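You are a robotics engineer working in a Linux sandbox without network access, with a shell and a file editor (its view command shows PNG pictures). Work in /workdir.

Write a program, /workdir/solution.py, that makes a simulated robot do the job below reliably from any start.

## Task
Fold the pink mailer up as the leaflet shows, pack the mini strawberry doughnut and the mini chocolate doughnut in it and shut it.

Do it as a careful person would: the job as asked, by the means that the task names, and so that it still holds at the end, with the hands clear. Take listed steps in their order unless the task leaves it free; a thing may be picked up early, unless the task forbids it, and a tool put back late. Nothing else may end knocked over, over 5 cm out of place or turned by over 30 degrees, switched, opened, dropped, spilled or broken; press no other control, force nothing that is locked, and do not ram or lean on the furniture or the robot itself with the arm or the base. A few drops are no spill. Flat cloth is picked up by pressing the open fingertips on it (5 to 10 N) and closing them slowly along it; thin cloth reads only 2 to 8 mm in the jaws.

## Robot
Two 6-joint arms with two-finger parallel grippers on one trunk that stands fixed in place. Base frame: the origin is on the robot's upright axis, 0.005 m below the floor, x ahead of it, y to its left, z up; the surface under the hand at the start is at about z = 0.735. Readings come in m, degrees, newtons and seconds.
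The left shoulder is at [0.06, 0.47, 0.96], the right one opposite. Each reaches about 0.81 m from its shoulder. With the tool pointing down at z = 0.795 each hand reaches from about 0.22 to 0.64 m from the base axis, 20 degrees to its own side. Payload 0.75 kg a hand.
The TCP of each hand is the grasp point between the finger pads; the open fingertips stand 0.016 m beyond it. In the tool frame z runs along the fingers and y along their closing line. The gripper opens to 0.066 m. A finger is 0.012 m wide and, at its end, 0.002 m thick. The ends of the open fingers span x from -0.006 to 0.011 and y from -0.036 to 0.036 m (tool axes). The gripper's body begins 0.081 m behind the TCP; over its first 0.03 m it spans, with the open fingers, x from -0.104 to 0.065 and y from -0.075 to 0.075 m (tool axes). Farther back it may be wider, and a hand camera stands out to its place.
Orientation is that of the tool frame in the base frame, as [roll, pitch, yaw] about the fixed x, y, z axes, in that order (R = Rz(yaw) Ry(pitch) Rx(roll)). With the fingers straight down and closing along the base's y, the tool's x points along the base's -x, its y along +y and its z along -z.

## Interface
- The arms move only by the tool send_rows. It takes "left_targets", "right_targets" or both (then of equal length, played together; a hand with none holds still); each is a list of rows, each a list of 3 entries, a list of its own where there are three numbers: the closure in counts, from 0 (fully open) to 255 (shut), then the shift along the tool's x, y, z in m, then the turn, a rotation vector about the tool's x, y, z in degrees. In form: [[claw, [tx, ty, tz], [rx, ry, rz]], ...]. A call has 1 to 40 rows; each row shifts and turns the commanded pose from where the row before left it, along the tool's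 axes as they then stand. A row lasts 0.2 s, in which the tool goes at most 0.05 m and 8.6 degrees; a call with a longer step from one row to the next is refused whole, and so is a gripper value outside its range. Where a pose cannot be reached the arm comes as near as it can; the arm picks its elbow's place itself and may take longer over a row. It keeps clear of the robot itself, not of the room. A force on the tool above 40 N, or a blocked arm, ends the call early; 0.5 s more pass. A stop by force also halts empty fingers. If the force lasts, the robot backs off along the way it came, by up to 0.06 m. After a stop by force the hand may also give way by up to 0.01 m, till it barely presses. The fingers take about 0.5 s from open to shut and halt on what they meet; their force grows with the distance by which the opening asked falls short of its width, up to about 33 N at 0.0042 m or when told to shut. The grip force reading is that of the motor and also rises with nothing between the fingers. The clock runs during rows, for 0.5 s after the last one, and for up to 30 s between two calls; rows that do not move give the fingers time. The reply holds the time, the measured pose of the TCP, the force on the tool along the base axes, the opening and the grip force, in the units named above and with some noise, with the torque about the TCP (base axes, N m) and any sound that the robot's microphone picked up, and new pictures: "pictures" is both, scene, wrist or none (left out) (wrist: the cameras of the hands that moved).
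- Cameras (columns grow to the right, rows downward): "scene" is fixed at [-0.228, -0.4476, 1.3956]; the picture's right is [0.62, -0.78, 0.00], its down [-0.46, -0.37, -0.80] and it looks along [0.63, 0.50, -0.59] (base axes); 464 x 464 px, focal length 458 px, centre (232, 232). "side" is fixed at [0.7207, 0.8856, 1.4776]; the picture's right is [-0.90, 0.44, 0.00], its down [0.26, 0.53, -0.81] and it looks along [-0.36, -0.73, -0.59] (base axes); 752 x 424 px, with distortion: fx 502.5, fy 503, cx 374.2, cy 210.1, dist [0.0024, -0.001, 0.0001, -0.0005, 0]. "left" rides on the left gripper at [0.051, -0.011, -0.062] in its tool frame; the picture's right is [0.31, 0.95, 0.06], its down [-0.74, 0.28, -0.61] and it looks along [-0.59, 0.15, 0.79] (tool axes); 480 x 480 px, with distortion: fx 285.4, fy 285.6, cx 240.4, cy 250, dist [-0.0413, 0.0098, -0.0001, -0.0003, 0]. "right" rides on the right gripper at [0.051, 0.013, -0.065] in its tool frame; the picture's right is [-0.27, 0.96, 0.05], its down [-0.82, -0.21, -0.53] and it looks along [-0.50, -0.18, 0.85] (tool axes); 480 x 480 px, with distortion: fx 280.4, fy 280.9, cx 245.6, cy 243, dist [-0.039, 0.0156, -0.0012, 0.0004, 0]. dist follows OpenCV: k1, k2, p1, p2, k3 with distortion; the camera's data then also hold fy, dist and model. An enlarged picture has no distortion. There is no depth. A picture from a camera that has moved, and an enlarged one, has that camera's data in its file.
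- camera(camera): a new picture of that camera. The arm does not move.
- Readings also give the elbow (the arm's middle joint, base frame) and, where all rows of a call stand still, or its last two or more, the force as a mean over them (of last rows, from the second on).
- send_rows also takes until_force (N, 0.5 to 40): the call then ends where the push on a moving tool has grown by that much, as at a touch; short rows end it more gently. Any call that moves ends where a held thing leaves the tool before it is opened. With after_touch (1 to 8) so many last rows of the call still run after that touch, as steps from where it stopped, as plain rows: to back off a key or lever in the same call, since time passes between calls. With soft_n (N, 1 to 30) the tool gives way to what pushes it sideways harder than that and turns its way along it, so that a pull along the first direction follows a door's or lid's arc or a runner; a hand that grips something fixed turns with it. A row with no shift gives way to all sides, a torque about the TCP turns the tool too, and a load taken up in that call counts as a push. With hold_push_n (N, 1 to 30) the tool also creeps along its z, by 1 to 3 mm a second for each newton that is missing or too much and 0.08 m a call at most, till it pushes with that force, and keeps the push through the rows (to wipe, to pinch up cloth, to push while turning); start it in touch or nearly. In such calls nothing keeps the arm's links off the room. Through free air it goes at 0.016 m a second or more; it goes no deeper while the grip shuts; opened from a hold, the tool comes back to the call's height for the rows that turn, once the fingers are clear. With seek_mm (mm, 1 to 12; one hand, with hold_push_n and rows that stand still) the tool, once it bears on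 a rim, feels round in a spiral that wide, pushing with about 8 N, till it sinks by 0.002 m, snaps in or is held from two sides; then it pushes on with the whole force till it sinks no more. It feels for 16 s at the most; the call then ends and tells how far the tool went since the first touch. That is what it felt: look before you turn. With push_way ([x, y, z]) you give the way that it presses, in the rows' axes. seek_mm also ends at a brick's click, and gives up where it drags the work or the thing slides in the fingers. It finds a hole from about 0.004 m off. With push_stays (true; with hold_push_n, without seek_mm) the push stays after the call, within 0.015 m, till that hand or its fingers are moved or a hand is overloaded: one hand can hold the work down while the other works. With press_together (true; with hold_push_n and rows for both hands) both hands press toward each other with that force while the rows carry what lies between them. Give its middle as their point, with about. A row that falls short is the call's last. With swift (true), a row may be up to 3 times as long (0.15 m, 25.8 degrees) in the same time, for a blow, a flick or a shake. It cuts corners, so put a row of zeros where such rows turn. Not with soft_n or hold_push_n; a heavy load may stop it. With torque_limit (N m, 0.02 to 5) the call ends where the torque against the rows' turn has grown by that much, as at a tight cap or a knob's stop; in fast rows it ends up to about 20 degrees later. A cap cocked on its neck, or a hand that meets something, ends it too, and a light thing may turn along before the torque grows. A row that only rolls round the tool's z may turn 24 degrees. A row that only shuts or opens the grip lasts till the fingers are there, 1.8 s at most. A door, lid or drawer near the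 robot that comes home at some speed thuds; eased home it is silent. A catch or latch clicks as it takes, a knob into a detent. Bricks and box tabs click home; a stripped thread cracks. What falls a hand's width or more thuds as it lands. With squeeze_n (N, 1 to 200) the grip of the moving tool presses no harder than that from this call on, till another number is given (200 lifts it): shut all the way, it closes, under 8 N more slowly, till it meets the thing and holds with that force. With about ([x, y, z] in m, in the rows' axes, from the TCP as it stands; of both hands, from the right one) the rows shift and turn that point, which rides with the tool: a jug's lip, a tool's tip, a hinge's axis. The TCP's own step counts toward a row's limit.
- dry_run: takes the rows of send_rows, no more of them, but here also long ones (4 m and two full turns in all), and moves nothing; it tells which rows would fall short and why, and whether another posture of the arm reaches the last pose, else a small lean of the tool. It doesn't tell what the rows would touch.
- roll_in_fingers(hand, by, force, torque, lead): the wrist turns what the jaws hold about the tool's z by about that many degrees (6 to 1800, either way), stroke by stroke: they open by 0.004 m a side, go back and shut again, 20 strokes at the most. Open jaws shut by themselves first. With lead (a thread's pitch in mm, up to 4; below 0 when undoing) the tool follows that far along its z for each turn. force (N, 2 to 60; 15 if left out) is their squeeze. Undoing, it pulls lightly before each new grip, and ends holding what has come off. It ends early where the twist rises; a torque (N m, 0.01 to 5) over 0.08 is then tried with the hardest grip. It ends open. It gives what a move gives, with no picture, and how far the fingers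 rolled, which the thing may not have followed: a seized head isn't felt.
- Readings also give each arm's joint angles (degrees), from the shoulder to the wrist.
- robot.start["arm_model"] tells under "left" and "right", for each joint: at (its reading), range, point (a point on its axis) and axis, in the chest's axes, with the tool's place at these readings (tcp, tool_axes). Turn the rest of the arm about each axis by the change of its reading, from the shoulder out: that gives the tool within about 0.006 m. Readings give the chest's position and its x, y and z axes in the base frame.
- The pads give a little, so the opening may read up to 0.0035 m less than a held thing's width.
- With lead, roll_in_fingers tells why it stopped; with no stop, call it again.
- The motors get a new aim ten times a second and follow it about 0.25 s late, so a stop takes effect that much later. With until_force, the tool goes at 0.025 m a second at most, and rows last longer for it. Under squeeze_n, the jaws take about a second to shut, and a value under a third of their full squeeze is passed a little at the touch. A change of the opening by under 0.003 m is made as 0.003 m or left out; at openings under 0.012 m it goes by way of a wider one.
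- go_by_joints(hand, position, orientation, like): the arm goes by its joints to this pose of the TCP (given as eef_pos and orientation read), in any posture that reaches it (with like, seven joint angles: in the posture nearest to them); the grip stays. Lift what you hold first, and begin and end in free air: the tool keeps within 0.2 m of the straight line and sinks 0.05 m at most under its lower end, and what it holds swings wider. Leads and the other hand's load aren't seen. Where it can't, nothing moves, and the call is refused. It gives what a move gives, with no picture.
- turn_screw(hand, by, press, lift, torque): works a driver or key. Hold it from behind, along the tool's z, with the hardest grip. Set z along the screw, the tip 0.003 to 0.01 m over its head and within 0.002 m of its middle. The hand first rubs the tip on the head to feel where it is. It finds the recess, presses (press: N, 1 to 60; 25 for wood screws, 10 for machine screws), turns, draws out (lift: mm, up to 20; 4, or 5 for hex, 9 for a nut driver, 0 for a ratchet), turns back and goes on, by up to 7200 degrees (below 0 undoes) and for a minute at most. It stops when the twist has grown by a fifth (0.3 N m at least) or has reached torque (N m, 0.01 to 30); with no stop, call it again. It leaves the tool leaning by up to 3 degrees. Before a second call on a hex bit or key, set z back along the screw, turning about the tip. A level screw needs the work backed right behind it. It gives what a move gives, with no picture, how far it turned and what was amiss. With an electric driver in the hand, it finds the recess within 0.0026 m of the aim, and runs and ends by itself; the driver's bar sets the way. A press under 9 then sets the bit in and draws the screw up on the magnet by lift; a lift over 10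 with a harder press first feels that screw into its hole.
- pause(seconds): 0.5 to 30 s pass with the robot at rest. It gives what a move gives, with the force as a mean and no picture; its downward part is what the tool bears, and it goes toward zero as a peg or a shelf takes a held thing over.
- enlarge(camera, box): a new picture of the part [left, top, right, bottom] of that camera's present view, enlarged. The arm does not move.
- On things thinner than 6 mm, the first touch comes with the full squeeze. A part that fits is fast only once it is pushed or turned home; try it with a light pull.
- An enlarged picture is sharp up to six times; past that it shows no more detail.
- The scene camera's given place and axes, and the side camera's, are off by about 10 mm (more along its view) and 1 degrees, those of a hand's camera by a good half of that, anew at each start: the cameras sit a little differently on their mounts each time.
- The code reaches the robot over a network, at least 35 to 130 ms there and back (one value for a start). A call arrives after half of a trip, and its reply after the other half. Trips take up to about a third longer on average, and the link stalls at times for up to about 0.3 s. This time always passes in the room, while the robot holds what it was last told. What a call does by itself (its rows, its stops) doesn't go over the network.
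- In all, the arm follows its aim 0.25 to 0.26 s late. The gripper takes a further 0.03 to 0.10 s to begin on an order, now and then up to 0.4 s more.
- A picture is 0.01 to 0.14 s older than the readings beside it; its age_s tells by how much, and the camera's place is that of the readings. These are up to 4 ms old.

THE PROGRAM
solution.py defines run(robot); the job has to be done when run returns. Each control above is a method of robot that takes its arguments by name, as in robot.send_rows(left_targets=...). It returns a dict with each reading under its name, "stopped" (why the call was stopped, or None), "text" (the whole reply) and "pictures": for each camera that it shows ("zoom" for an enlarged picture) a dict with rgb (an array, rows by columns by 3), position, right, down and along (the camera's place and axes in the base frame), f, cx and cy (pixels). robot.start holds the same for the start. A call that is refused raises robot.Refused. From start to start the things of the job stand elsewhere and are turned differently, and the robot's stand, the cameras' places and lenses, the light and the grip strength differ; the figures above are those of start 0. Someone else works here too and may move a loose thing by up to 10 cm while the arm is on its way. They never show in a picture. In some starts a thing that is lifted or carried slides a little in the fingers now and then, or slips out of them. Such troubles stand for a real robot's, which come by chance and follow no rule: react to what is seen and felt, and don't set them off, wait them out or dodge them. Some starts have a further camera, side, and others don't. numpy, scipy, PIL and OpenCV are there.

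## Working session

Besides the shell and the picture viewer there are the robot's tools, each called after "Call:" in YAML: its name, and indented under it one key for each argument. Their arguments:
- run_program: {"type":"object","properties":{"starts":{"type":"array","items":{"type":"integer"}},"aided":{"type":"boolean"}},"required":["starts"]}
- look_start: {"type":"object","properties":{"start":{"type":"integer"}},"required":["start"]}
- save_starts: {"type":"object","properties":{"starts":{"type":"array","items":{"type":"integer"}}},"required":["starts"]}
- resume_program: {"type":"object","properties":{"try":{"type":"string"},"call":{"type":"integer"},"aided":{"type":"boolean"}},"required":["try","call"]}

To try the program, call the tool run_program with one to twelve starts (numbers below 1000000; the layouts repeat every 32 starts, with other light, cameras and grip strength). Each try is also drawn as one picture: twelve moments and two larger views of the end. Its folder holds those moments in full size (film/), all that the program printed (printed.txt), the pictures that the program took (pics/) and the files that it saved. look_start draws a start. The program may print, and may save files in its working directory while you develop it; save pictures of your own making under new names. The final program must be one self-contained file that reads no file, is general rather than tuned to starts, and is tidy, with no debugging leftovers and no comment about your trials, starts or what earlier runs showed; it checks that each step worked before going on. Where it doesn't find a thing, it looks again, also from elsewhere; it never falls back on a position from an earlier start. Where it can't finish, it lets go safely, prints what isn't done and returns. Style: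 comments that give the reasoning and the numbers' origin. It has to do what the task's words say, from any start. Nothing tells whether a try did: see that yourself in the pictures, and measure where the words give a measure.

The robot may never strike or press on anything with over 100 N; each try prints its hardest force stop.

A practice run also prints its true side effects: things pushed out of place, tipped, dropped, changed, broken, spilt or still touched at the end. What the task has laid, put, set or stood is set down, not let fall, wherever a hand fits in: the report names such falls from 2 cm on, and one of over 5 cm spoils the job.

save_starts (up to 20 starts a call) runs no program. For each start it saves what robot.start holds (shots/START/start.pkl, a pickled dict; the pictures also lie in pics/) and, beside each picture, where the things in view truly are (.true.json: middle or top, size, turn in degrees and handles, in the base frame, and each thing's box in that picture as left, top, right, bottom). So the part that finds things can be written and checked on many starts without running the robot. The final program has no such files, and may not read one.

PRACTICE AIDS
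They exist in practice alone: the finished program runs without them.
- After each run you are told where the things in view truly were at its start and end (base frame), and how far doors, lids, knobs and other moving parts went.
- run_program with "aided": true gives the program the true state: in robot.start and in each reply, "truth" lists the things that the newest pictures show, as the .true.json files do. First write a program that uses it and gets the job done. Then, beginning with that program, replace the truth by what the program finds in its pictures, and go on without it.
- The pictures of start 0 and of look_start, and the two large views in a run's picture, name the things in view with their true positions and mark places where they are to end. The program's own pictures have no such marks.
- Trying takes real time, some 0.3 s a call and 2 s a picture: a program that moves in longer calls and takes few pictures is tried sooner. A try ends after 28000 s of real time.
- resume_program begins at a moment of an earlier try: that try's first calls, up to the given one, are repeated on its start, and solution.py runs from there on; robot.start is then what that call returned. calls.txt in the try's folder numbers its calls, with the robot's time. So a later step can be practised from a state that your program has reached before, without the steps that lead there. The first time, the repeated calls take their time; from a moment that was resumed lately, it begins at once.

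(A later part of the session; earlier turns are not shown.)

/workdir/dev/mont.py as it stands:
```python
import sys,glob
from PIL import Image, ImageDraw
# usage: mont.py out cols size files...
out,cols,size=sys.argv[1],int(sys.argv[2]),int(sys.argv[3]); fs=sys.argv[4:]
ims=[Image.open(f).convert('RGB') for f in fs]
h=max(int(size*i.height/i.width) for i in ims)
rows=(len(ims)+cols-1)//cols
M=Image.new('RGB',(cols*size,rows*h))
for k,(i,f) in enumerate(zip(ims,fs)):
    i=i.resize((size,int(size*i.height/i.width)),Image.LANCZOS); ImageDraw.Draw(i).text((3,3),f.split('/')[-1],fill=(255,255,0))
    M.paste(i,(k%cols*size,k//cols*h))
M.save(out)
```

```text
truly, at the start (base frame, m): pink mailer middle [0.252, 0.043, 0.739], turned -88.0 degrees; mini strawberry doughnut middle [0.363, -0.232, 0.752], turned -100.0 degrees; pink mailer inside top [0.256, 0.043, 0.741], turned -88.0 degrees; mini chocolate doughnut middle [0.454, 0.239, 0.752], turned -91.0 degrees; pink mailer left back ear middle [0.33, 0.156, 0.739], turned to 0.0 degrees (shut 90.0, open 0.0); pink mailer left lid wing middle [0.411, 0.156, 0.739], turned to 0.0 degrees (shut 90.0, open 0.0); pink mailer right back ear middle [0.337, -0.065, 0.739], turned to 0.0 degrees (shut 90.0, open 0.0); pink mailer right outer wall middle [0.256, -0.086, 0.739], turned to -0.0 degrees (shut 90.0, open 0.0); pink mailer right wall top middle [0.257, -0.125, 0.739], turned to -0.0 degrees (shut 90.0, open 0.0); pink mailer left wall top middle [0.246, 0.211, 0.739], turned to -0.0 degrees (shut 90.0, open 0.0); pink mailer left outer wall middle [0.248, 0.172, 0.739], turned to -0.0 degrees (shut 90.0, open 0.0); pink mailer right lid wing middle [0.418, -0.06, 0.739], turned to 0.0 degrees (shut 90.0, open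 0.0); pink mailer left inner wall middle [0.245, 0.248, 0.739], turned to -0.0 degrees (shut 90.0, open 0.0); pink mailer right inner wall middle [0.259, -0.163, 0.739], turned to -0.0 degrees (shut 90.0, open 0.0); pink mailer back wall middle [0.335, 0.046, 0.739], turned to -0.0 degrees (shut 90.0, open 0.0); pink mailer lid middle [0.416, 0.048, 0.739], turned to -0.0 degrees (shut 90.0, open 0.0)
truly, at the end (base frame, m): pink mailer middle [0.357, 0.037, 0.739], turned -88.0 degrees; pink mailer inside top [0.361, 0.037, 0.741], turned -88.0 degrees; mini chocolate doughnut middle [0.358, 0.079, 0.755], turned -87.0 degrees; pink mailer left wall top middle [0.353, 0.127, 0.81], turned to 94.8 degrees (shut 90.0, open 0.0); pink mailer right wall top middle [0.36, -0.053, 0.81], turned to 94.6 degrees (shut 90.0, open 0.0); pink mailer left outer wall middle [0.353, 0.13, 0.775], turned to 89.6 degrees (shut 90.0, open 0.0); pink mailer right outer wall middle [0.36, -0.057, 0.775], turned to 89.6 degrees (shut 90.0, open 0.0); pink mailer left lid wing middle [0.356, 0.114, 0.783], turned to 99.9 degrees (shut 90.0, open 0.0); pink mailer right lid wing middle [0.362, -0.04, 0.783], turned to 100.5 degrees (shut 90.0, open 0.0); pink mailer left inner wall middle [0.353, 0.123, 0.775], turned to 84.6 degrees (shut 90.0, open 0.0); pink mailer right inner wall middle [0.36, -0.05, 0.775], turned to 84.8 degrees (shut 90.0, open 0.0); pink mailer left back ear middle [0.379, 0.128, 0.773], turned to 89.4 degrees (shut 90.0, open 0.0); pink mailer right back ear middle [0.386, -0.052, 0.773], turned to 89.4 degrees (shut 90.0, open 0.0); pink mailer lid middle [0.357, 0.037, 0.808], turned to 91.5 degrees (shut 90.0, open 0.0); pink mailer front wall middle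 [0.309, 0.035, 0.774], turned to 89.3 degrees (shut 90.0, open 0.0); pink mailer tuck flap middle [0.312, 0.035, 0.774], turned to 88.1 degrees (shut 90.0, open 0.0)
truly, parts that move: pink mailer left back ear turns from 90 (shut) to 0 (open) degrees: 0 at the start, -2.9 to 155.6 on the way, 89.4 at the end; pink mailer left lid wing turns from 90 (shut) to 0 (open) degrees: 0 at the start, -1.8 to 170.1 on the way, 99.9 at the end; pink mailer right back ear turns from 90 (shut) to 0 (open) degrees: 0 at the start, -3 to 155.7 on the way, 89.4 at the end; pink mailer right outer wall turns from 90 (shut) to 0 (open) degrees: -0 at the start, -0 to 90.4 on the way, 89.6 at the end; pink mailer right wall top turns from 90 (shut) to 0 (open) degrees: -0 at the start, -0 to 99.4 on the way, 94.6 at the end; pink mailer left wall top turns from 90 (shut) to 0 (open) degrees: -0 at the start, -0 to 99.3 on the way, 94.8 at the end; pink mailer left outer wall turns from 90 (shut) to 0 (open) degrees: -0 at the start, -0 to 90.5 on the way, 89.6 at the end; pink mailer right lid wing turns from 90 (shut) to 0 (open) degrees: 0 at the start, -15.5 to 171 on the way, 100.5 at the end

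start 251: the program ran to its end; ended at 1443 s after 657 calls; force stops 0; side effects: none; picture: runs/085_start251/film.png
truly, at the start (base frame, m): pink mailer middle [0.306, -0.038, 0.736], turned -105.0 degrees; mini strawberry doughnut middle [0.498, -0.334, 0.749], turned -50.0 degrees; pink mailer inside top [0.31, -0.039, 0.738], turned -105.0 degrees; mini chocolate doughnut middle [0.477, 0.163, 0.749], turned 174.0 degrees; pink mailer right back ear middle [0.355, -0.166, 0.736], turned to 0.0 degrees (shut 90.0, open 0.0); pink mailer right lid wing middle [0.435, -0.185, 0.736], turned to 0.0 degrees (shut 90.0, open 0.0); pink mailer right outer wall middle [0.272, -0.162, 0.736], turned to -0.0 degrees (shut 90.0, open 0.0); pink mailer right wall top middle [0.262, -0.2, 0.736], turned to -0.0 degrees (shut 90.0, open 0.0); pink mailer back wall middle [0.386, -0.06, 0.736], turned to -0.0 degrees (shut 90.0, open 0.0); pink mailer right inner wall middle [0.252, -0.236, 0.736], turned to -0.0 degrees (shut 90.0, open 0.0); pink mailer lid middle [0.464, -0.081, 0.736], turned to -0.0 degrees (shut 90.0, open 0.0); pink mailer left front ear middle [0.256, 0.09, 0.736], turned to -0.0 degrees (shut 90.0, open 0.0); pink mailer left outer wall middle [0.34, 0.087, 0.736], turned to -0.0 degrees (shut 90.0, open 0.0); pink mailer front wall middle [0.226, -0.016, 0.736], turned to -0.0 degrees (shut 90.0, open 0.0); pink mailer left wall top middle [0.35, 0.124, 0.736], turned to -0.0 degrees (shut 90.0, open 0.0); pink mailer left back ear middle [0.413, 0.048, 0.736], turned to 0.0 degrees (shut 90.0, open 0.0)
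truly, at the end (base frame, m): pink mailer middle [0.363, -0.033, 0.736], turned -88.0 degrees; mini strawberry doughnut middle [0.361, -0.069, 0.752], turned -93.0 degrees; pink mailer inside top [0.367, -0.033, 0.738], turned -88.0 degrees; mini chocolate doughnut middle [0.363, 0.006, 0.752], turned -178.0 degrees; pink mailer right wall top middle [0.367, -0.123, 0.807], turned to 94.7 degrees (shut 90.0, open 0.0); pink mailer left wall top middle [0.36, 0.057, 0.807], turned to 94.8 degrees (shut 90.0, open 0.0); pink mailer right outer wall middle [0.367, -0.126, 0.772], turned to 89.6 degrees (shut 90.0, open 0.0); pink mailer left outer wall middle [0.36, 0.061, 0.772], turned to 89.6 degrees (shut 90.0, open 0.0); pink mailer right lid wing middle [0.369, -0.11, 0.78], turned to 101.2 degrees (shut 90.0, open 0.0); pink mailer right front ear middle [0.339, -0.124, 0.77], turned to 89.4 degrees (shut 90.0, open 0.0); pink mailer left lid wing middle [0.363, 0.044, 0.78], turned to 100.8 degrees (shut 90.0, open 0.0); pink mailer right inner wall middle [0.366, -0.119, 0.772], turned to 84.7 degrees (shut 90.0, open 0.0); pink mailer left inner wall middle [0.36, 0.053, 0.772], turned to 84.6 degrees (shut 90.0, open 0.0); pink mailer left front ear middle [0.333, 0.056, 0.77], turned to 89.4 degrees (shut 90.0, open 0.0); pink mailer left back ear middle [0.386, 0.058, 0.77], turned to 89.4 degrees (shut 90.0, open 0.0); pink mailer right back ear middle [0.393, -0.122, 0.77], turned to 89.4 degrees (shut 90.0, open 0.0)
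truly, parts that move: pink mailer right back ear turns from 90 (shut) to 0 (open) degrees: 0 at the start, -4.7 to 155.5 on the way, 89.4 at the end; pink mailer right lid wing turns from 90 (shut) to 0 (open) degrees: 0 at the start, -15.9 to 172 on the way, 101.2 at the end; pink mailer right outer wall turns from 90 (shut) to 0 (open) degrees: -0 at the start, -0 to 90.5 on the way, 89.6 at the end; pink mailer right wall top turns from 90 (shut) to 0 (open) degrees: -0 at the start, -0.1 to 99.1 on the way, 94.7 at the end; pink mailer back wall turns from 90 (shut) to 0 (open) degrees: -0 at the start, -0 to 137.2 on the way, 91.1 at the end; pink mailer right inner wall turns from 90 (shut) to 0 (open) degrees: -0 at the start, -0 to 100.2 on the way, 84.7 at the end; pink mailer lid turns from 90 (shut) to 0 (open) degrees: -0 at the start, -3.4 to 91.5 on the way, 91.5 at the end; pink mailer left front ear turns from 90 (shut) to 0 (open) degrees: -0 at the start, -0.8 to 169.7 on the way, 89.4 at the end

start 252: the program ran to its end; ended at 1631 s after 754 calls; force stops 0; side effects: none; picture: runs/085_start252/film.png
truly, at the start (base frame, m): pink mailer middle [0.379, -0.125, 0.737], turned -100.0 degrees; mini strawberry doughnut middle [0.507, 0.1, 0.75], turned 107.0 degrees; pink mailer inside top [0.383, -0.125, 0.739], turned -100.0 degrees; mini chocolate doughnut middle [0.533, -0.326, 0.75], turned -66.0 degrees; pink mailer left front ear middle [0.317, -0.002, 0.737], turned to -0.0 degrees (shut 90.0, open 0.0); pink mailer left outer wall middle [0.401, 0.003, 0.737], turned to -0.0 degrees (shut 90.0, open 0.0); pink mailer left wall top middle [0.407, 0.041, 0.737], turned to -0.0 degrees (shut 90.0, open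 0.0); pink mailer left inner wall middle [0.414, 0.078, 0.737], turned to -0.0 degrees (shut 90.0, open 0.0); pink mailer left back ear middle [0.478, -0.029, 0.737], turned to 0.0 degrees (shut 90.0, open 0.0); pink mailer right outer wall middle [0.358, -0.252, 0.737], turned to -0.0 degrees (shut 90.0, open 0.0); pink mailer front wall middle [0.298, -0.111, 0.737], turned to -0.0 degrees (shut 90.0, open 0.0); pink mailer right wall top middle [0.351, -0.29, 0.737], turned to -0.0 degrees (shut 90.0, open 0.0); pink mailer right front ear middle [0.281, -0.22, 0.737], turned to -0.0 degrees (shut 90.0, open 0.0); pink mailer right inner wall middle [0.345, -0.328, 0.737], turned to -0.0 degrees (shut 90.0, open 0.0); pink mailer right back ear middle [0.441, -0.247, 0.737], turned to 0.0 degrees (shut 90.0, open 0.0); pink mailer back wall middle [0.461, -0.139, 0.737], turned to -0.0 degrees (shut 90.0, open 0.0)
truly, at the end (base frame, m): pink mailer middle [0.37, -0.051, 0.737], turned -87.0 degrees; mini strawberry doughnut middle [0.367, -0.009, 0.753], turned -175.0 degrees; pink mailer inside top [0.374, -0.05, 0.739], turned -87.0 degrees; mini chocolate doughnut middle [0.371, -0.087, 0.753], turned -88.0 degrees; pink mailer right wall top middle [0.374, -0.141, 0.808], turned to 94.7 degrees (shut 90.0, open 0.0); pink mailer left wall top middle [0.365, 0.039, 0.808], turned to 94.8 degrees (shut 90.0, open 0.0); pink mailer right outer wall middle [0.374, -0.144, 0.773], turned to 89.6 degrees (shut 90.0, open 0.0); pink mailer left outer wall middle [0.365, 0.043, 0.773], turned to 89.6 degrees (shut 90.0, open 0.0); pink mailer right lid wing middle [0.376, -0.128, 0.781], turned to 100.4 degrees (shut 90.0, open 0.0); pink mailer left lid wing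 middle [0.368, 0.026, 0.781], turned to 101.3 degrees (shut 90.0, open 0.0); pink mailer right front ear middle [0.347, -0.142, 0.771], turned to 89.4 degrees (shut 90.0, open 0.0); pink mailer right inner wall middle [0.374, -0.137, 0.773], turned to 84.7 degrees (shut 90.0, open 0.0); pink mailer left inner wall middle [0.365, 0.036, 0.773], turned to 84.6 degrees (shut 90.0, open 0.0); pink mailer left front ear middle [0.338, 0.038, 0.771], turned to 89.4 degrees (shut 90.0, open 0.0); pink mailer left back ear middle [0.391, 0.041, 0.771], turned to 89.4 degrees (shut 90.0, open 0.0); pink mailer right back ear middle [0.4, -0.139, 0.771], turned to 89.4 degrees (shut 90.0, open 0.0)
truly, parts that move: pink mailer left front ear turns from 90 (shut) to 0 (open) degrees: -0 at the start, -1.5 to 167.2 on the way, 89.4 at the end; pink mailer left outer wall turns from 90 (shut) to 0 (open) degrees: -0 at the start, -0 to 90.6 on the way, 89.6 at the end; pink mailer left wall top turns from 90 (shut) to 0 (open) degrees: -0 at the start, -0 to 99.3 on the way, 94.8 at the end; pink mailer left inner wall turns from 90 (shut) to 0 (open) degrees: -0 at the start, -0 to 110.1 on the way, 84.6 at the end; pink mailer left back ear turns from 90 (shut) to 0 (open) degrees: 0 at the start, -2.8 to 154 on the way, 89.4 at the end; pink mailer right outer wall turns from 90 (shut) to 0 (open) degrees: -0 at the start, -0 to 90.6 on the way, 89.6 at the end; pink mailer front wall turns from 90 (shut) to 0 (open) degrees: -0 at the start, -0 to 135.6 on the way, 89.3 at the end; pink mailer right wall top turns from 90 (shut) to 0 (open) degrees: -0 at the start, -0 to 99.4 on the way, 94.7 at the end

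start 282: the program ran to its end; ended at 1537 s after 725 calls; force stops 0; side effects: none; picture: runs/085_start282/film.png
truly, at the start (base frame, m): pink mailer middle [0.337, 0.201, 0.724], turned -95.0 degrees; mini strawberry doughnut middle [0.464, 0.394, 0.737], turned -157.0 degrees; pink mailer inside top [0.341, 0.201, 0.725], turned -95.0 degrees; mini chocolate doughnut middle [0.488, -0.086, 0.737], turned -34.0 degrees; pink mailer left inner wall middle [0.354, 0.406, 0.724], turned to -0.0 degrees (shut 90.0, open 0.0); pink mailer left wall top middle [0.351, 0.368, 0.724], turned to -0.0 degrees (shut 90.0, open 0.0); pink mailer left outer wall middle [0.348, 0.33, 0.724], turned to -0.0 degrees (shut 90.0, open 0.0); pink mailer left back ear middle [0.427, 0.305, 0.724], turned to 0.0 degrees (shut 90.0, open 0.0); pink mailer right inner wall middle [0.321, -0.004, 0.724], turned to -0.0 degrees (shut 90.0, open 0.0); pink mailer right wall top middle [0.324, 0.034, 0.724], turned to -0.0 degrees (shut 90.0, open 0.0); pink mailer right outer wall middle [0.327, 0.072, 0.724], turned to -0.0 degrees (shut 90.0, open 0.0); pink mailer left lid wing middle [0.509, 0.295, 0.724], turned to 0.0 degrees (shut 90.0, open 0.0); pink mailer right back ear middle [0.41, 0.084, 0.724], turned to 0.0 degrees (shut 90.0, open 0.0); pink mailer left front ear middle [0.265, 0.318, 0.724], turned to -0.0 degrees (shut 90.0, open 0.0); pink mailer right front ear middle [0.247, 0.097, 0.724], turned to -0.0 degrees (shut 90.0, open 0.0); pink mailer right lid wing middle [0.491, 0.08, 0.724], turned to 0.0 degrees (shut 90.0, open 0.0)
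truly, at the end (base frame, m): pink mailer middle [0.353, 0.031, 0.724], turned -91.0 degrees; mini strawberry doughnut middle [0.356, 0.068, 0.74], turned 179.0 degrees; mini chocolate doughnut middle [0.352, -0.006, 0.74], turned -94.0 degrees; pink mailer right wall top middle [0.351, -0.059, 0.795], turned to 94.8 degrees (shut 90.0, open 0.0); pink mailer left wall top middle [0.355, 0.121, 0.795], turned to 94.7 degrees (shut 90.0, open 0.0); pink mailer right outer wall middle [0.351, -0.062, 0.76], turned to 89.6 degrees (shut 90.0, open 0.0); pink mailer right lid wing middle [0.354, -0.046, 0.768], turned to 101.2 degrees (shut 90.0, open 0.0); pink mailer left outer wall middle [0.355, 0.125, 0.76], turned to 89.6 degrees (shut 90.0, open 0.0); pink mailer right inner wall middle [0.351, -0.055, 0.76], turned to 84.6 degrees (shut 90.0, open 0.0); pink mailer right front ear middle [0.324, -0.058, 0.758], turned to 89.4 degrees (shut 90.0, open 0.0); pink mailer left lid wing middle [0.357, 0.109, 0.768], turned to 100.4 degrees (shut 90.0, open 0.0); pink mailer left front ear middle [0.327, 0.122, 0.758], turned to 89.4 degrees (shut 90.0, open 0.0); pink mailer left inner wall middle [0.354, 0.118, 0.76], turned to 84.7 degrees (shut 90.0, open 0.0); pink mailer left back ear middle [0.381, 0.121, 0.758], turned to 89.4 degrees (shut 90.0, open 0.0); pink mailer lid middle [0.353, 0.031, 0.793], turned to 91.5 degrees (shut 90.0, open 0.0); pink mailer tuck flap middle [0.308, 0.032, 0.759], turned to 88.1 degrees (shut 90.0, open 0.0)
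truly, parts that move: pink mailer left inner wall turns from 90 (shut) to 0 (open) degrees: -0 at the start, -0 to 108.2 on the way, 84.7 at the end; pink mailer left wall top turns from 90 (shut) to 0 (open) degrees: -0 at the start, -0 to 99.4 on the way, 94.7 at the end; pink mailer left outer wall turns from 90 (shut) to 0 (open) degrees: -0 at the start, -0 to 90.5 on the way, 89.6 at the end; pink mailer left back ear turns from 90 (shut) to 0 (open) degrees: 0 at the start, -3.2 to 157.5 on the way, 89.4 at the end; pink mailer right inner wall turns from 90 (shut) to 0 (open) degrees: -0 at the start, -0 to 99.8 on the way, 84.6 at the end; pink mailer right wall top turns from 90 (shut) to 0 (open) degrees: -0 at the start, -0 to 99.4 on the way, 94.8 at the end; pink mailer right outer wall turns from 90 (shut) to 0 (open) degrees: -0 at the start, -0 to 90.7 on the way, 89.6 at the end; pink mailer left lid wing turns from 90 (shut) to 0 (open) degrees: 0 at the start, -16 to 171 on the way, 100.4 at the end
```

```bash
cd /workdir && cmp solution.py keep/final085.py && echo same && wc solution.py && ls runs | tail -15 && ls runs/085_start248 runs/085_start248/film
```

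```text
same
  2148  12519 102074 solution.py
082_start250
083_start250
084_start250
085_start225
085_start226
085_start230
085_start238
085_start239
085_start241
085_start246
085_start247
085_start248
085_start251
085_start252
085_start282
runs/085_start248:
calls.txt
film
film.png
pics
printed.txt
solution.py

runs/085_start248/film:
00_0s.png
01_43s.png
02_93s.png
03_131s.png
04_202s.png
05_316s.png
06_439s.png
07_692s.png
08_814s.png
09_955s.png
10_1183s.png
11_1354s.png
```

```bash
cd /workdir && python3 dev/mont.py pics/m085.png 4 380 $(for s in 225 226 230 238 239 241 246 247 248 251 252 282; do ls runs/085_start$s/film/11_*.png | head -1; done) && for s in 225 226 230 238 239 241 246 247 248 251 252 282; do echo "== $s"; cat runs/085_start$s/printed.txt | tail -5; done
```

```text
== 225
== 226
== 230
== 238
== 239
Trying again: the mailer is not seen as it should be
== 241
Trying again: a doughnut has been missed or has slipped
== 246
Trying again: a doughnut has been moved
== 247
== 248
== 251
== 252
== 282
```

View /workdir/pics/m085.png

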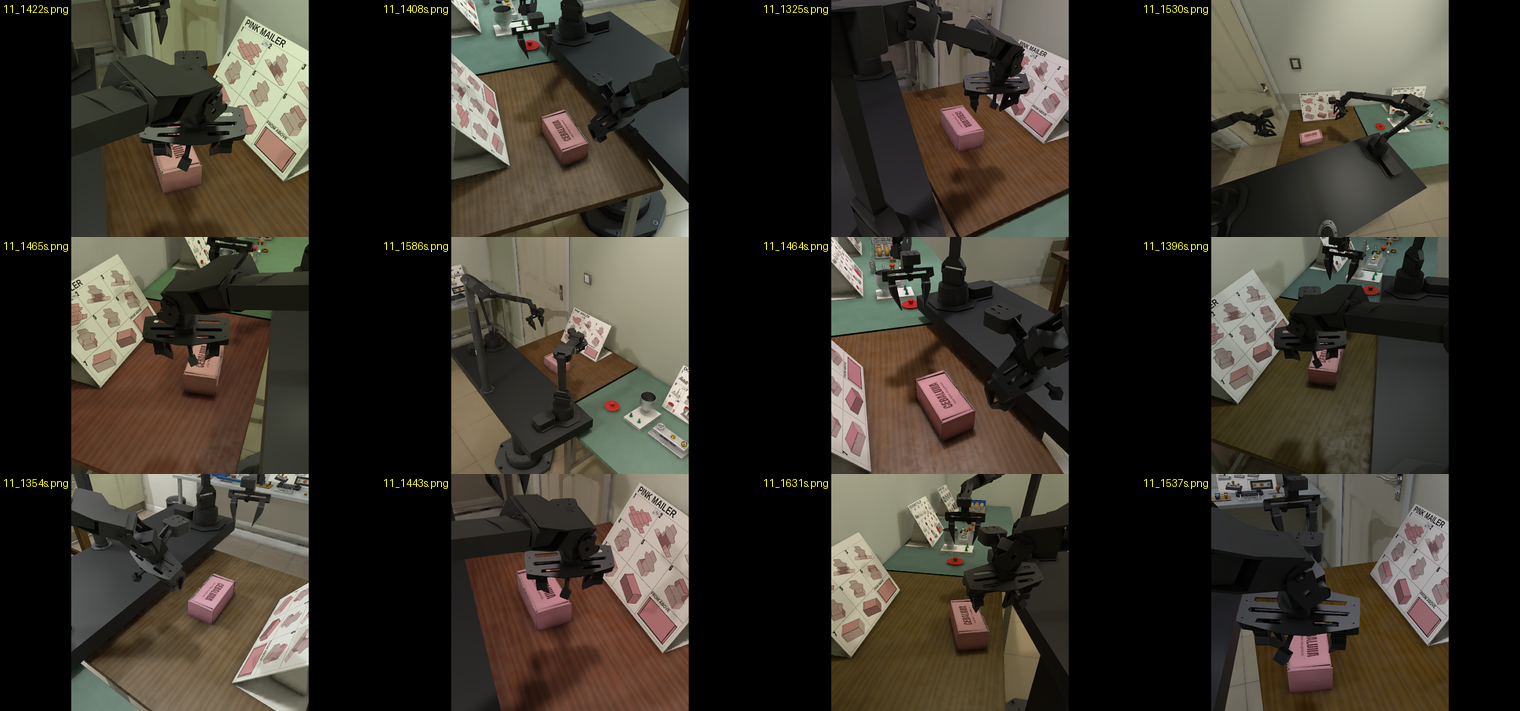

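View /workdir/runs/085_start248/film.png

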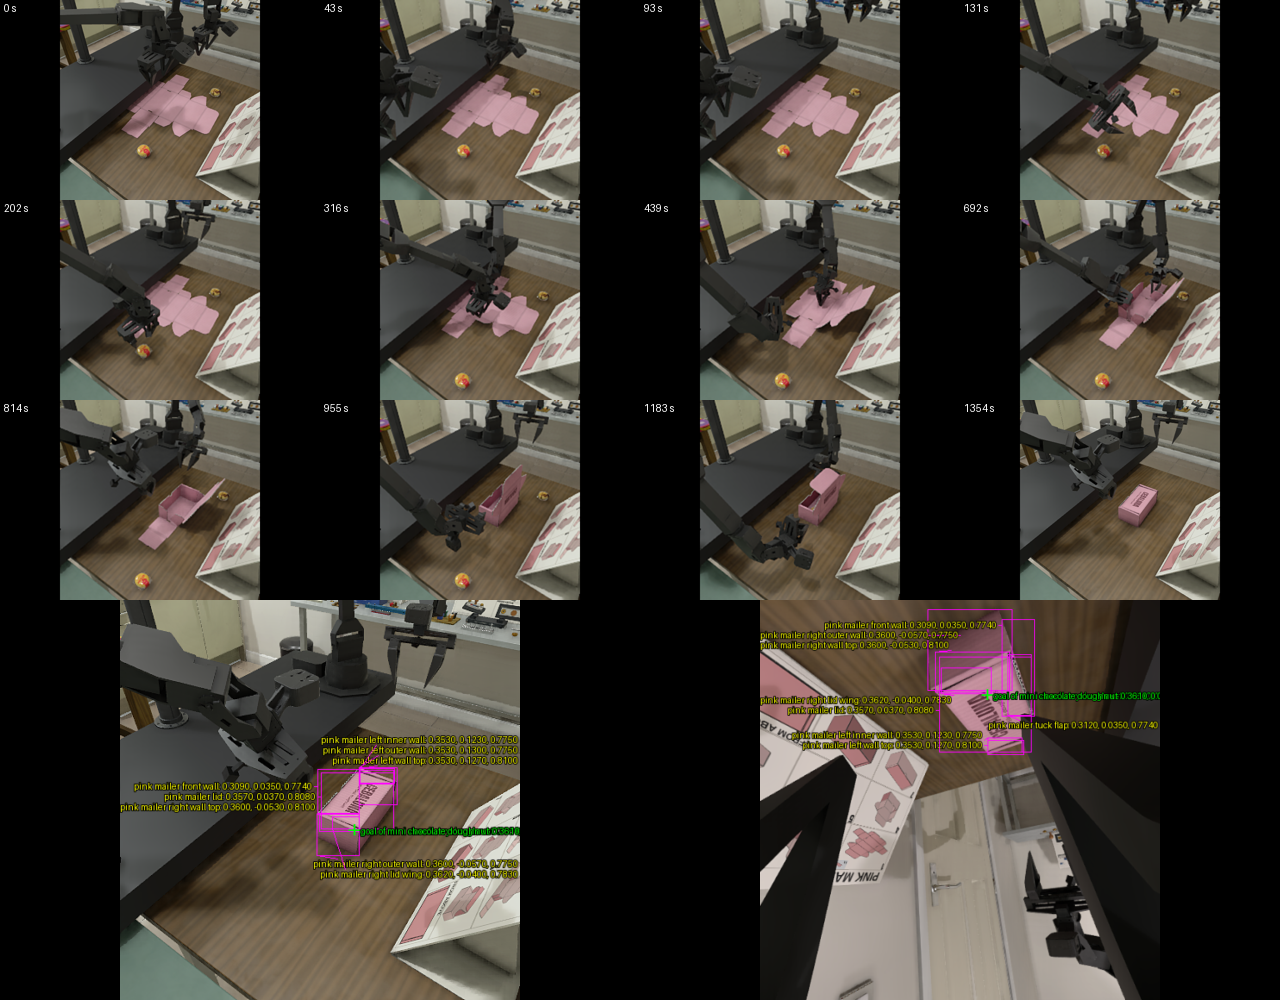

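```bash
cd /workdir && ls runs/085_start248/pics/*.png | tail -40 | xargs -n1 basename | tr '\n' ' '; echo; awk '{print}' runs/085_start248/calls.txt | tail -5; python3 dev/mont.py pics/m085_248.png 6 250 $(ls runs/085_start248/pics/*.png | tail -30)
```

```text
442_left.png 443_right.png 450_right.png 478_left.png 479_right.png 485_right.png 510_left.png 511_right.png 517_left.png 535_left.png 536_right.png 539_right.png 542_right.png 545_right.png 550_left.png 552_left.png 559_left.png 560_right.png 564_left.png 569_left.png 572_left.png 575_left.png 580_right.png 582_right.png 589_left.png 590_right.png 594_left.png 602_right.png 615_right.png 628_right.png 634_left.png 635_right.png 641_left.png 654_left.png 660_left.png 661_right.png 665_left.png 681_left.png 690_left.png 691_right.png 
627 1345.8 s send_rows
628 1352.8 s send_rows
629 1353.6 s go_by_joints
630 1353.7 s camera
631 1353.8 s camera
```

```bash
cd /workdir && grep -n "missed or has slipped\|has been moved\|not seen as it should" solution.py; for s in 241; do grep -n "squeeze" runs/085_start$s/calls.txt | cut -c1-260 | head -40; done; head -5 runs/085_start241/calls.txt | cut -c1-300
```

```text
1278:        raise Trouble("the mailer is not seen as it should be")
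1683:            raise Trouble("a doughnut has been moved")
1692:            raise Trouble("a doughnut has been missed or has slipped")
1 1.6 s send_rows
2 2.4 s go_by_joints
3 2.5 s camera
4 7.1 s send_rows
5 7.9 s go_by_joints
```

View /workdir/pics/m085_248.png

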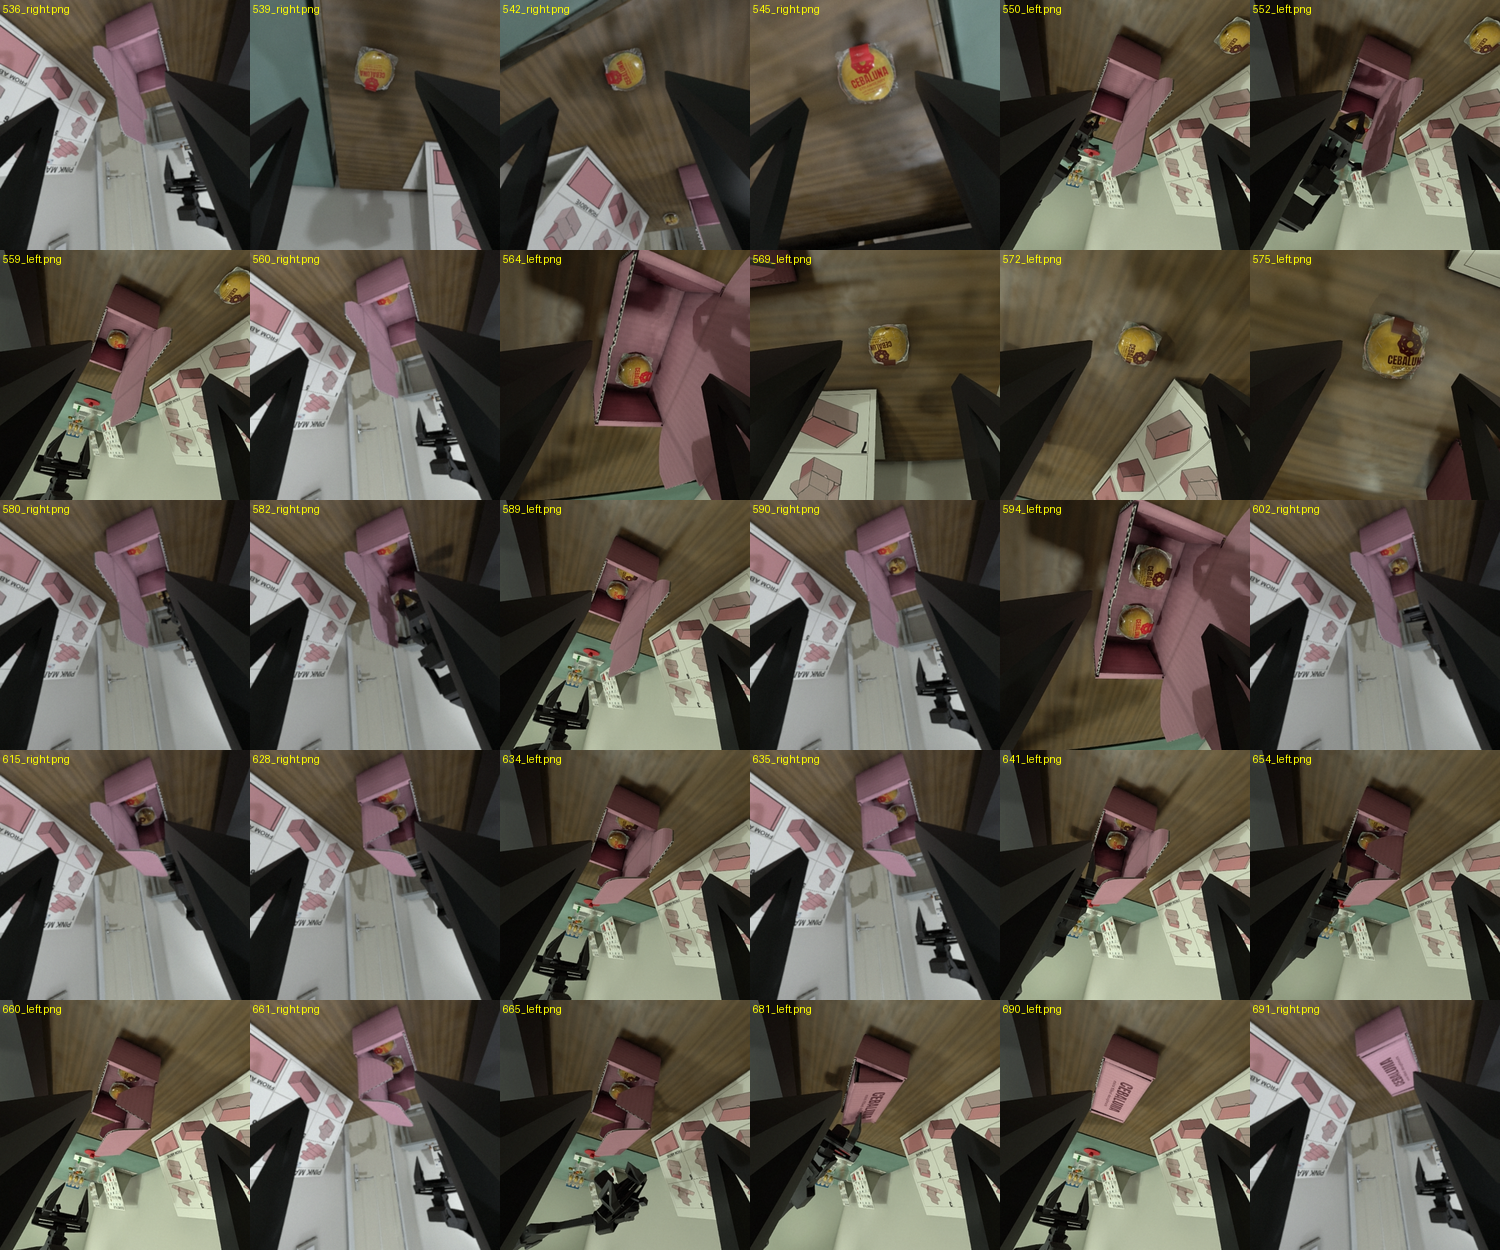

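```bash
cd /workdir && sed -n 1640,1800p solution.py
```

```text
        start, r = self.mailer.angles["back"], aim(-110, 22, -90)
        if not near.can(pusher(start, 0, 4), True):  # better to brush the wing than the leaflet
            r = aim(-106, 28, -90)
        outside = pusher(start, 0, 8)
        self.approach(near, outside.moved((14, 75, 34)), flipped=True)
        near.move(outside, pace=15)
        near.move(pusher(start, 0), pusher(78, 1.5), pace=4)
        for stage in ((79, push / 2), (81, push), (90, push), (90, 2)):
            squeeze(*stage)
        self.mailer.angles["back"] = 88
        near.shift(10 * X)
        self.withdraw(near)
        self.withdraw(far, 40)
        self.see("back")

    def seat_tabs(self, side):
        """Presses both side walls' tops level."""
        near, far = self.hands(side)
        self.press_strip(side, seat=True)
        self.see_unmoved()
        self.press_strip(-side, seat=True)
        self.mailer.angles.update({(name, s): 90 for name in ("outer", "top", "inner") for s in (1, -1)})
        for hand in (far, near):
            hand.shift(20 * Z)
            self.withdraw(hand)
        self.see()

    # ------------------------------------------------------------ doughnuts

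    def grasps(self, doughnut, leans):
        """Hands and orientations for taking a doughnut by two flat sides of its pack, the best first."""
        own = self.nearer_arm(doughnut.p)
        grasps = ((self.hand_at(arm, doughnut.p),
                   turn(Z, (arm.side * doughnut.yaw + 45) % 90 + quarter + askew) @ aim(-90, 90, 90, lean))
                  for arm, askew, lean, quarter in product((own, self.rig.arms[-own.side]), (0, 9, -9, 18, -18),
                                                           leans, (-45, 45, 135, 225)))
        return [(hand, r) for hand, r in grasps if fits_round(hand, To(4 * Z, r))]

    def pick(self, doughnut, hand, r):
        """Takes a doughnut, more lightly than the 7 N that dent it."""
        self.approach(hand, To(70 * Z, r, OPEN))
        seen = self.doughnut_under(hand, doughnut.p)
        if not seen or np.linalg.norm(seen.p - doughnut.p) > 8:
            raise Trouble("a doughnut has been moved")
        hand.move(To(4 * Z), pace=6)
        hand.move(To(width=0), dwell=2, squeeze_n=4.5)
        hand.arm.loaded = True
        self.check_held(hand)

    def check_held(self, hand):
        """The pack is 51 mm wide between its flat sides, and 65 mm or more between its corners."""
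        if not 40 < hand.width() < 59:
            raise Trouble("a doughnut has been missed or has slipped")

    def set_down(self, hand):
        self.check_held(hand)
        hand.arm.loaded = False
        self.withdraw(hand, min(OPEN, hand.width() + 9))

    def carry(self, doughnut, choices):
        """Takes a doughnut 14 mm over the table by the first of the choices (hand, grasp, goal) that has a free way.

        It may slip out, so it passes beyond the table's brink only if there is no other way.
        """
        for margin, (hand, r, goal) in product((12, -np.inf), islice(choices, 8)):
            lane = hand.lane(To(18 * Z, r), goal, margin)
            if lane:
                self.pick(doughnut, hand, r)
                hand.move(lane[0], pace=5)
                hand.move(*lane[1:], pace=13)
                self.check_held(hand)
                return hand
        return None

    def put_aside(self, doughnut, spots):
        """Brings a doughnut to the first of the spots that a hand can bring it to."""
        grasps = self.grasps(doughnut, (0, 15, -15, 28, -28, 40, -40)) or self.grasps(doughnut, (49, -49))
        choices = ((hand, r, To(hand.from_base(Pose(spot)).p + 18 * Z, turn(Z, yaw) @ r))
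                   for spot, (hand, r), yaw in product(spots, grasps, (0, 30, -30, 60, -60)))
        roomy = ((hand, r, way) for hand, r, way in choices if fits_round(hand, way.moved(-14 * Z)))
        hand = self.carry(doughnut, roomy)
        if not hand:
            raise Trouble("there is no room within reach to put a doughnut aside")
        hand.shift(-14 * Z, pace=5)
        tip = hand.arm.tip(hand.arm.now.q)
        self.set_down(hand)
        self.doughnuts.append(Doughnut(tip.p - 4 * Z, np.degrees(np.arctan2(tip.r[1, 1], tip.r[0, 1]))))

    def pack(self, doughnut, v):
        """Lays a doughnut in the box, if a hand can bring it there as it lies.

        The hand leans off the lid, and toward the middle as far as its tapering fingers need.
        """
        def beside_box(hand):
            """As far from the wing as the robot's plate allows."""
            box = self.hands(hand.arm.side)[0]
            poses = [hand.from_base(box.to_base(vec(u, BESIDE_BOX, 18), leaning)) for u in (-15, -10, -5)]
            return max((To(pose.p, pose.r) for pose in poses), key=hand.can)

        leaning = aim(-90, 90, 90, 15)
        hand = self.carry(doughnut, ((hand, r, beside_box(hand)) for hand, r in self.grasps(doughnut, [15])))
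        if not hand:
            return False
        hand, v = self.hands(hand.arm.side)[0], hand.arm.side * v
        tilt = 0.8 * (v - np.clip(v, -24, 24))
        above = To((-1, v, OVER_WALL), aim(-90, 90 + tilt, 90, 15))
        self.see_unmoved()
        hand.move(To((-15, 140, OVER_WALL)), To((-15, 100, OVER_WALL)), above, pace=15)
        self.see_unmoved()
        hand.move(above, *[To((-1, v, CARD + 0.35 * abs(tilt) + z)) for z in (22, 14, 8, 4)], pace=15)
        self.set_down(hand)
        self.see()
        return True

    def shove(self, v, goal):
        """Pushes a doughnut that lies at v along the box's floor, with the shut fingertips.

        Next to a side wall they have to lean out, and get down no farther than to its shoulder.
        """
        hand = self.box_hand()
        v, goal = hand.arm.side * vec(v, goal)
        start = np.clip(v + np.copysign(33, v - goal), -82, 82)
        tilt, z = 0.8 * (start - np.clip(start, -56, 56)), np.interp(abs(start - v), (22, 33), (24, 18))
        self.approach(hand, To((-15, start, 115), aim(-90, 90 + tilt, 90, 15), 0))
        self.see_unmoved()
        hand.move(To((-4, start, 88)), To((-4, start, 40)), pace=10)
        hand.move(To((-4, start, z)), To((-4, goal + np.copysign(25, v - goal), z)), pace=3)
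        self.withdraw(hand)
        self.see()

    # ------------------------------------------------------------ lid

    def fold_flap(self, side):
        """Turns the tuck flap by its edge so far that it comes to rest at about 70 degrees.

        Flatter, it slips out of the pinch that tucks it; steeper, it does not spring against the front wall.
        """
        def clamp(lid, flap):
            fold = lid_pose(angles["back"], lid) * crease("flap", flap)
            return To(fold((FLAP_U + 38, 67, CARD / 2)), fold.r @ aim(-85, 0, 90), 0)

        near, angles = self.hands(side)[0], self.mailer.angles
        self.hold_front(side)
        # A folded wing leaves the finger no room to go farther than 106 degrees.
        start, peak, rest = (angles["lid"], angles["flap"]), (4, 106 if angles["wing", side] > 45 else 125), (1, 72)
        self.approach(near, clamp(*start).back(120, 36))
        near.move(clamp(*start).back(0, 36), pace=12)
        self.grip(near, clamp(*start), "tuck flap")
        if start[0] > UPRIGHT_LID:  # a lid that has been half shut is bent as far the other way to stand again
            near.move(*[clamp(lid, start[1]) for lid in np.linspace(start[0], max(-start[0], -24), 8)[1:]], dwell=5)
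            start = 0, start[1]
        near.move(*[clamp(*stage) for stage in np.linspace(start, peak, 9)], dwell=5)
        near.move(*[clamp(*stage) for stage in np.linspace(peak, rest, 5)[1:]])
        angles["lid"], angles["flap"] = rest
        self.withdraw(near, 20)
        self.see("flap")

    def fold_wing(self, side, peak):
        """The lid gives way to the push by up to 9 degrees, first forward and then back."""
        def pusher(angle, push, reach=44, gap=0):
            lid = angles["lid"] + 9 * push * np.cos(np.radians(angle))
```

View /workdir/runs/085_start241/film.png

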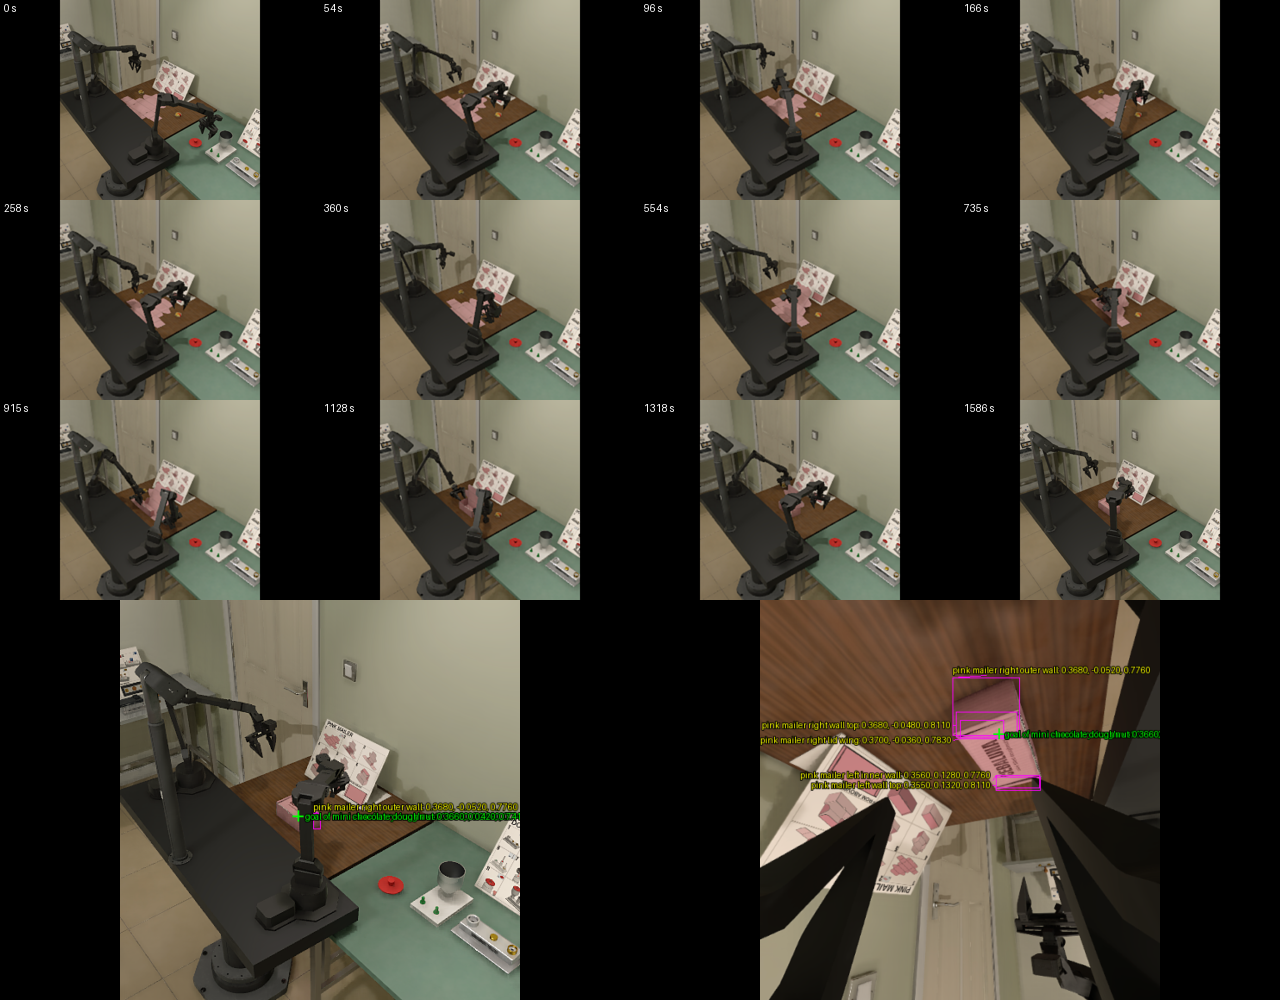

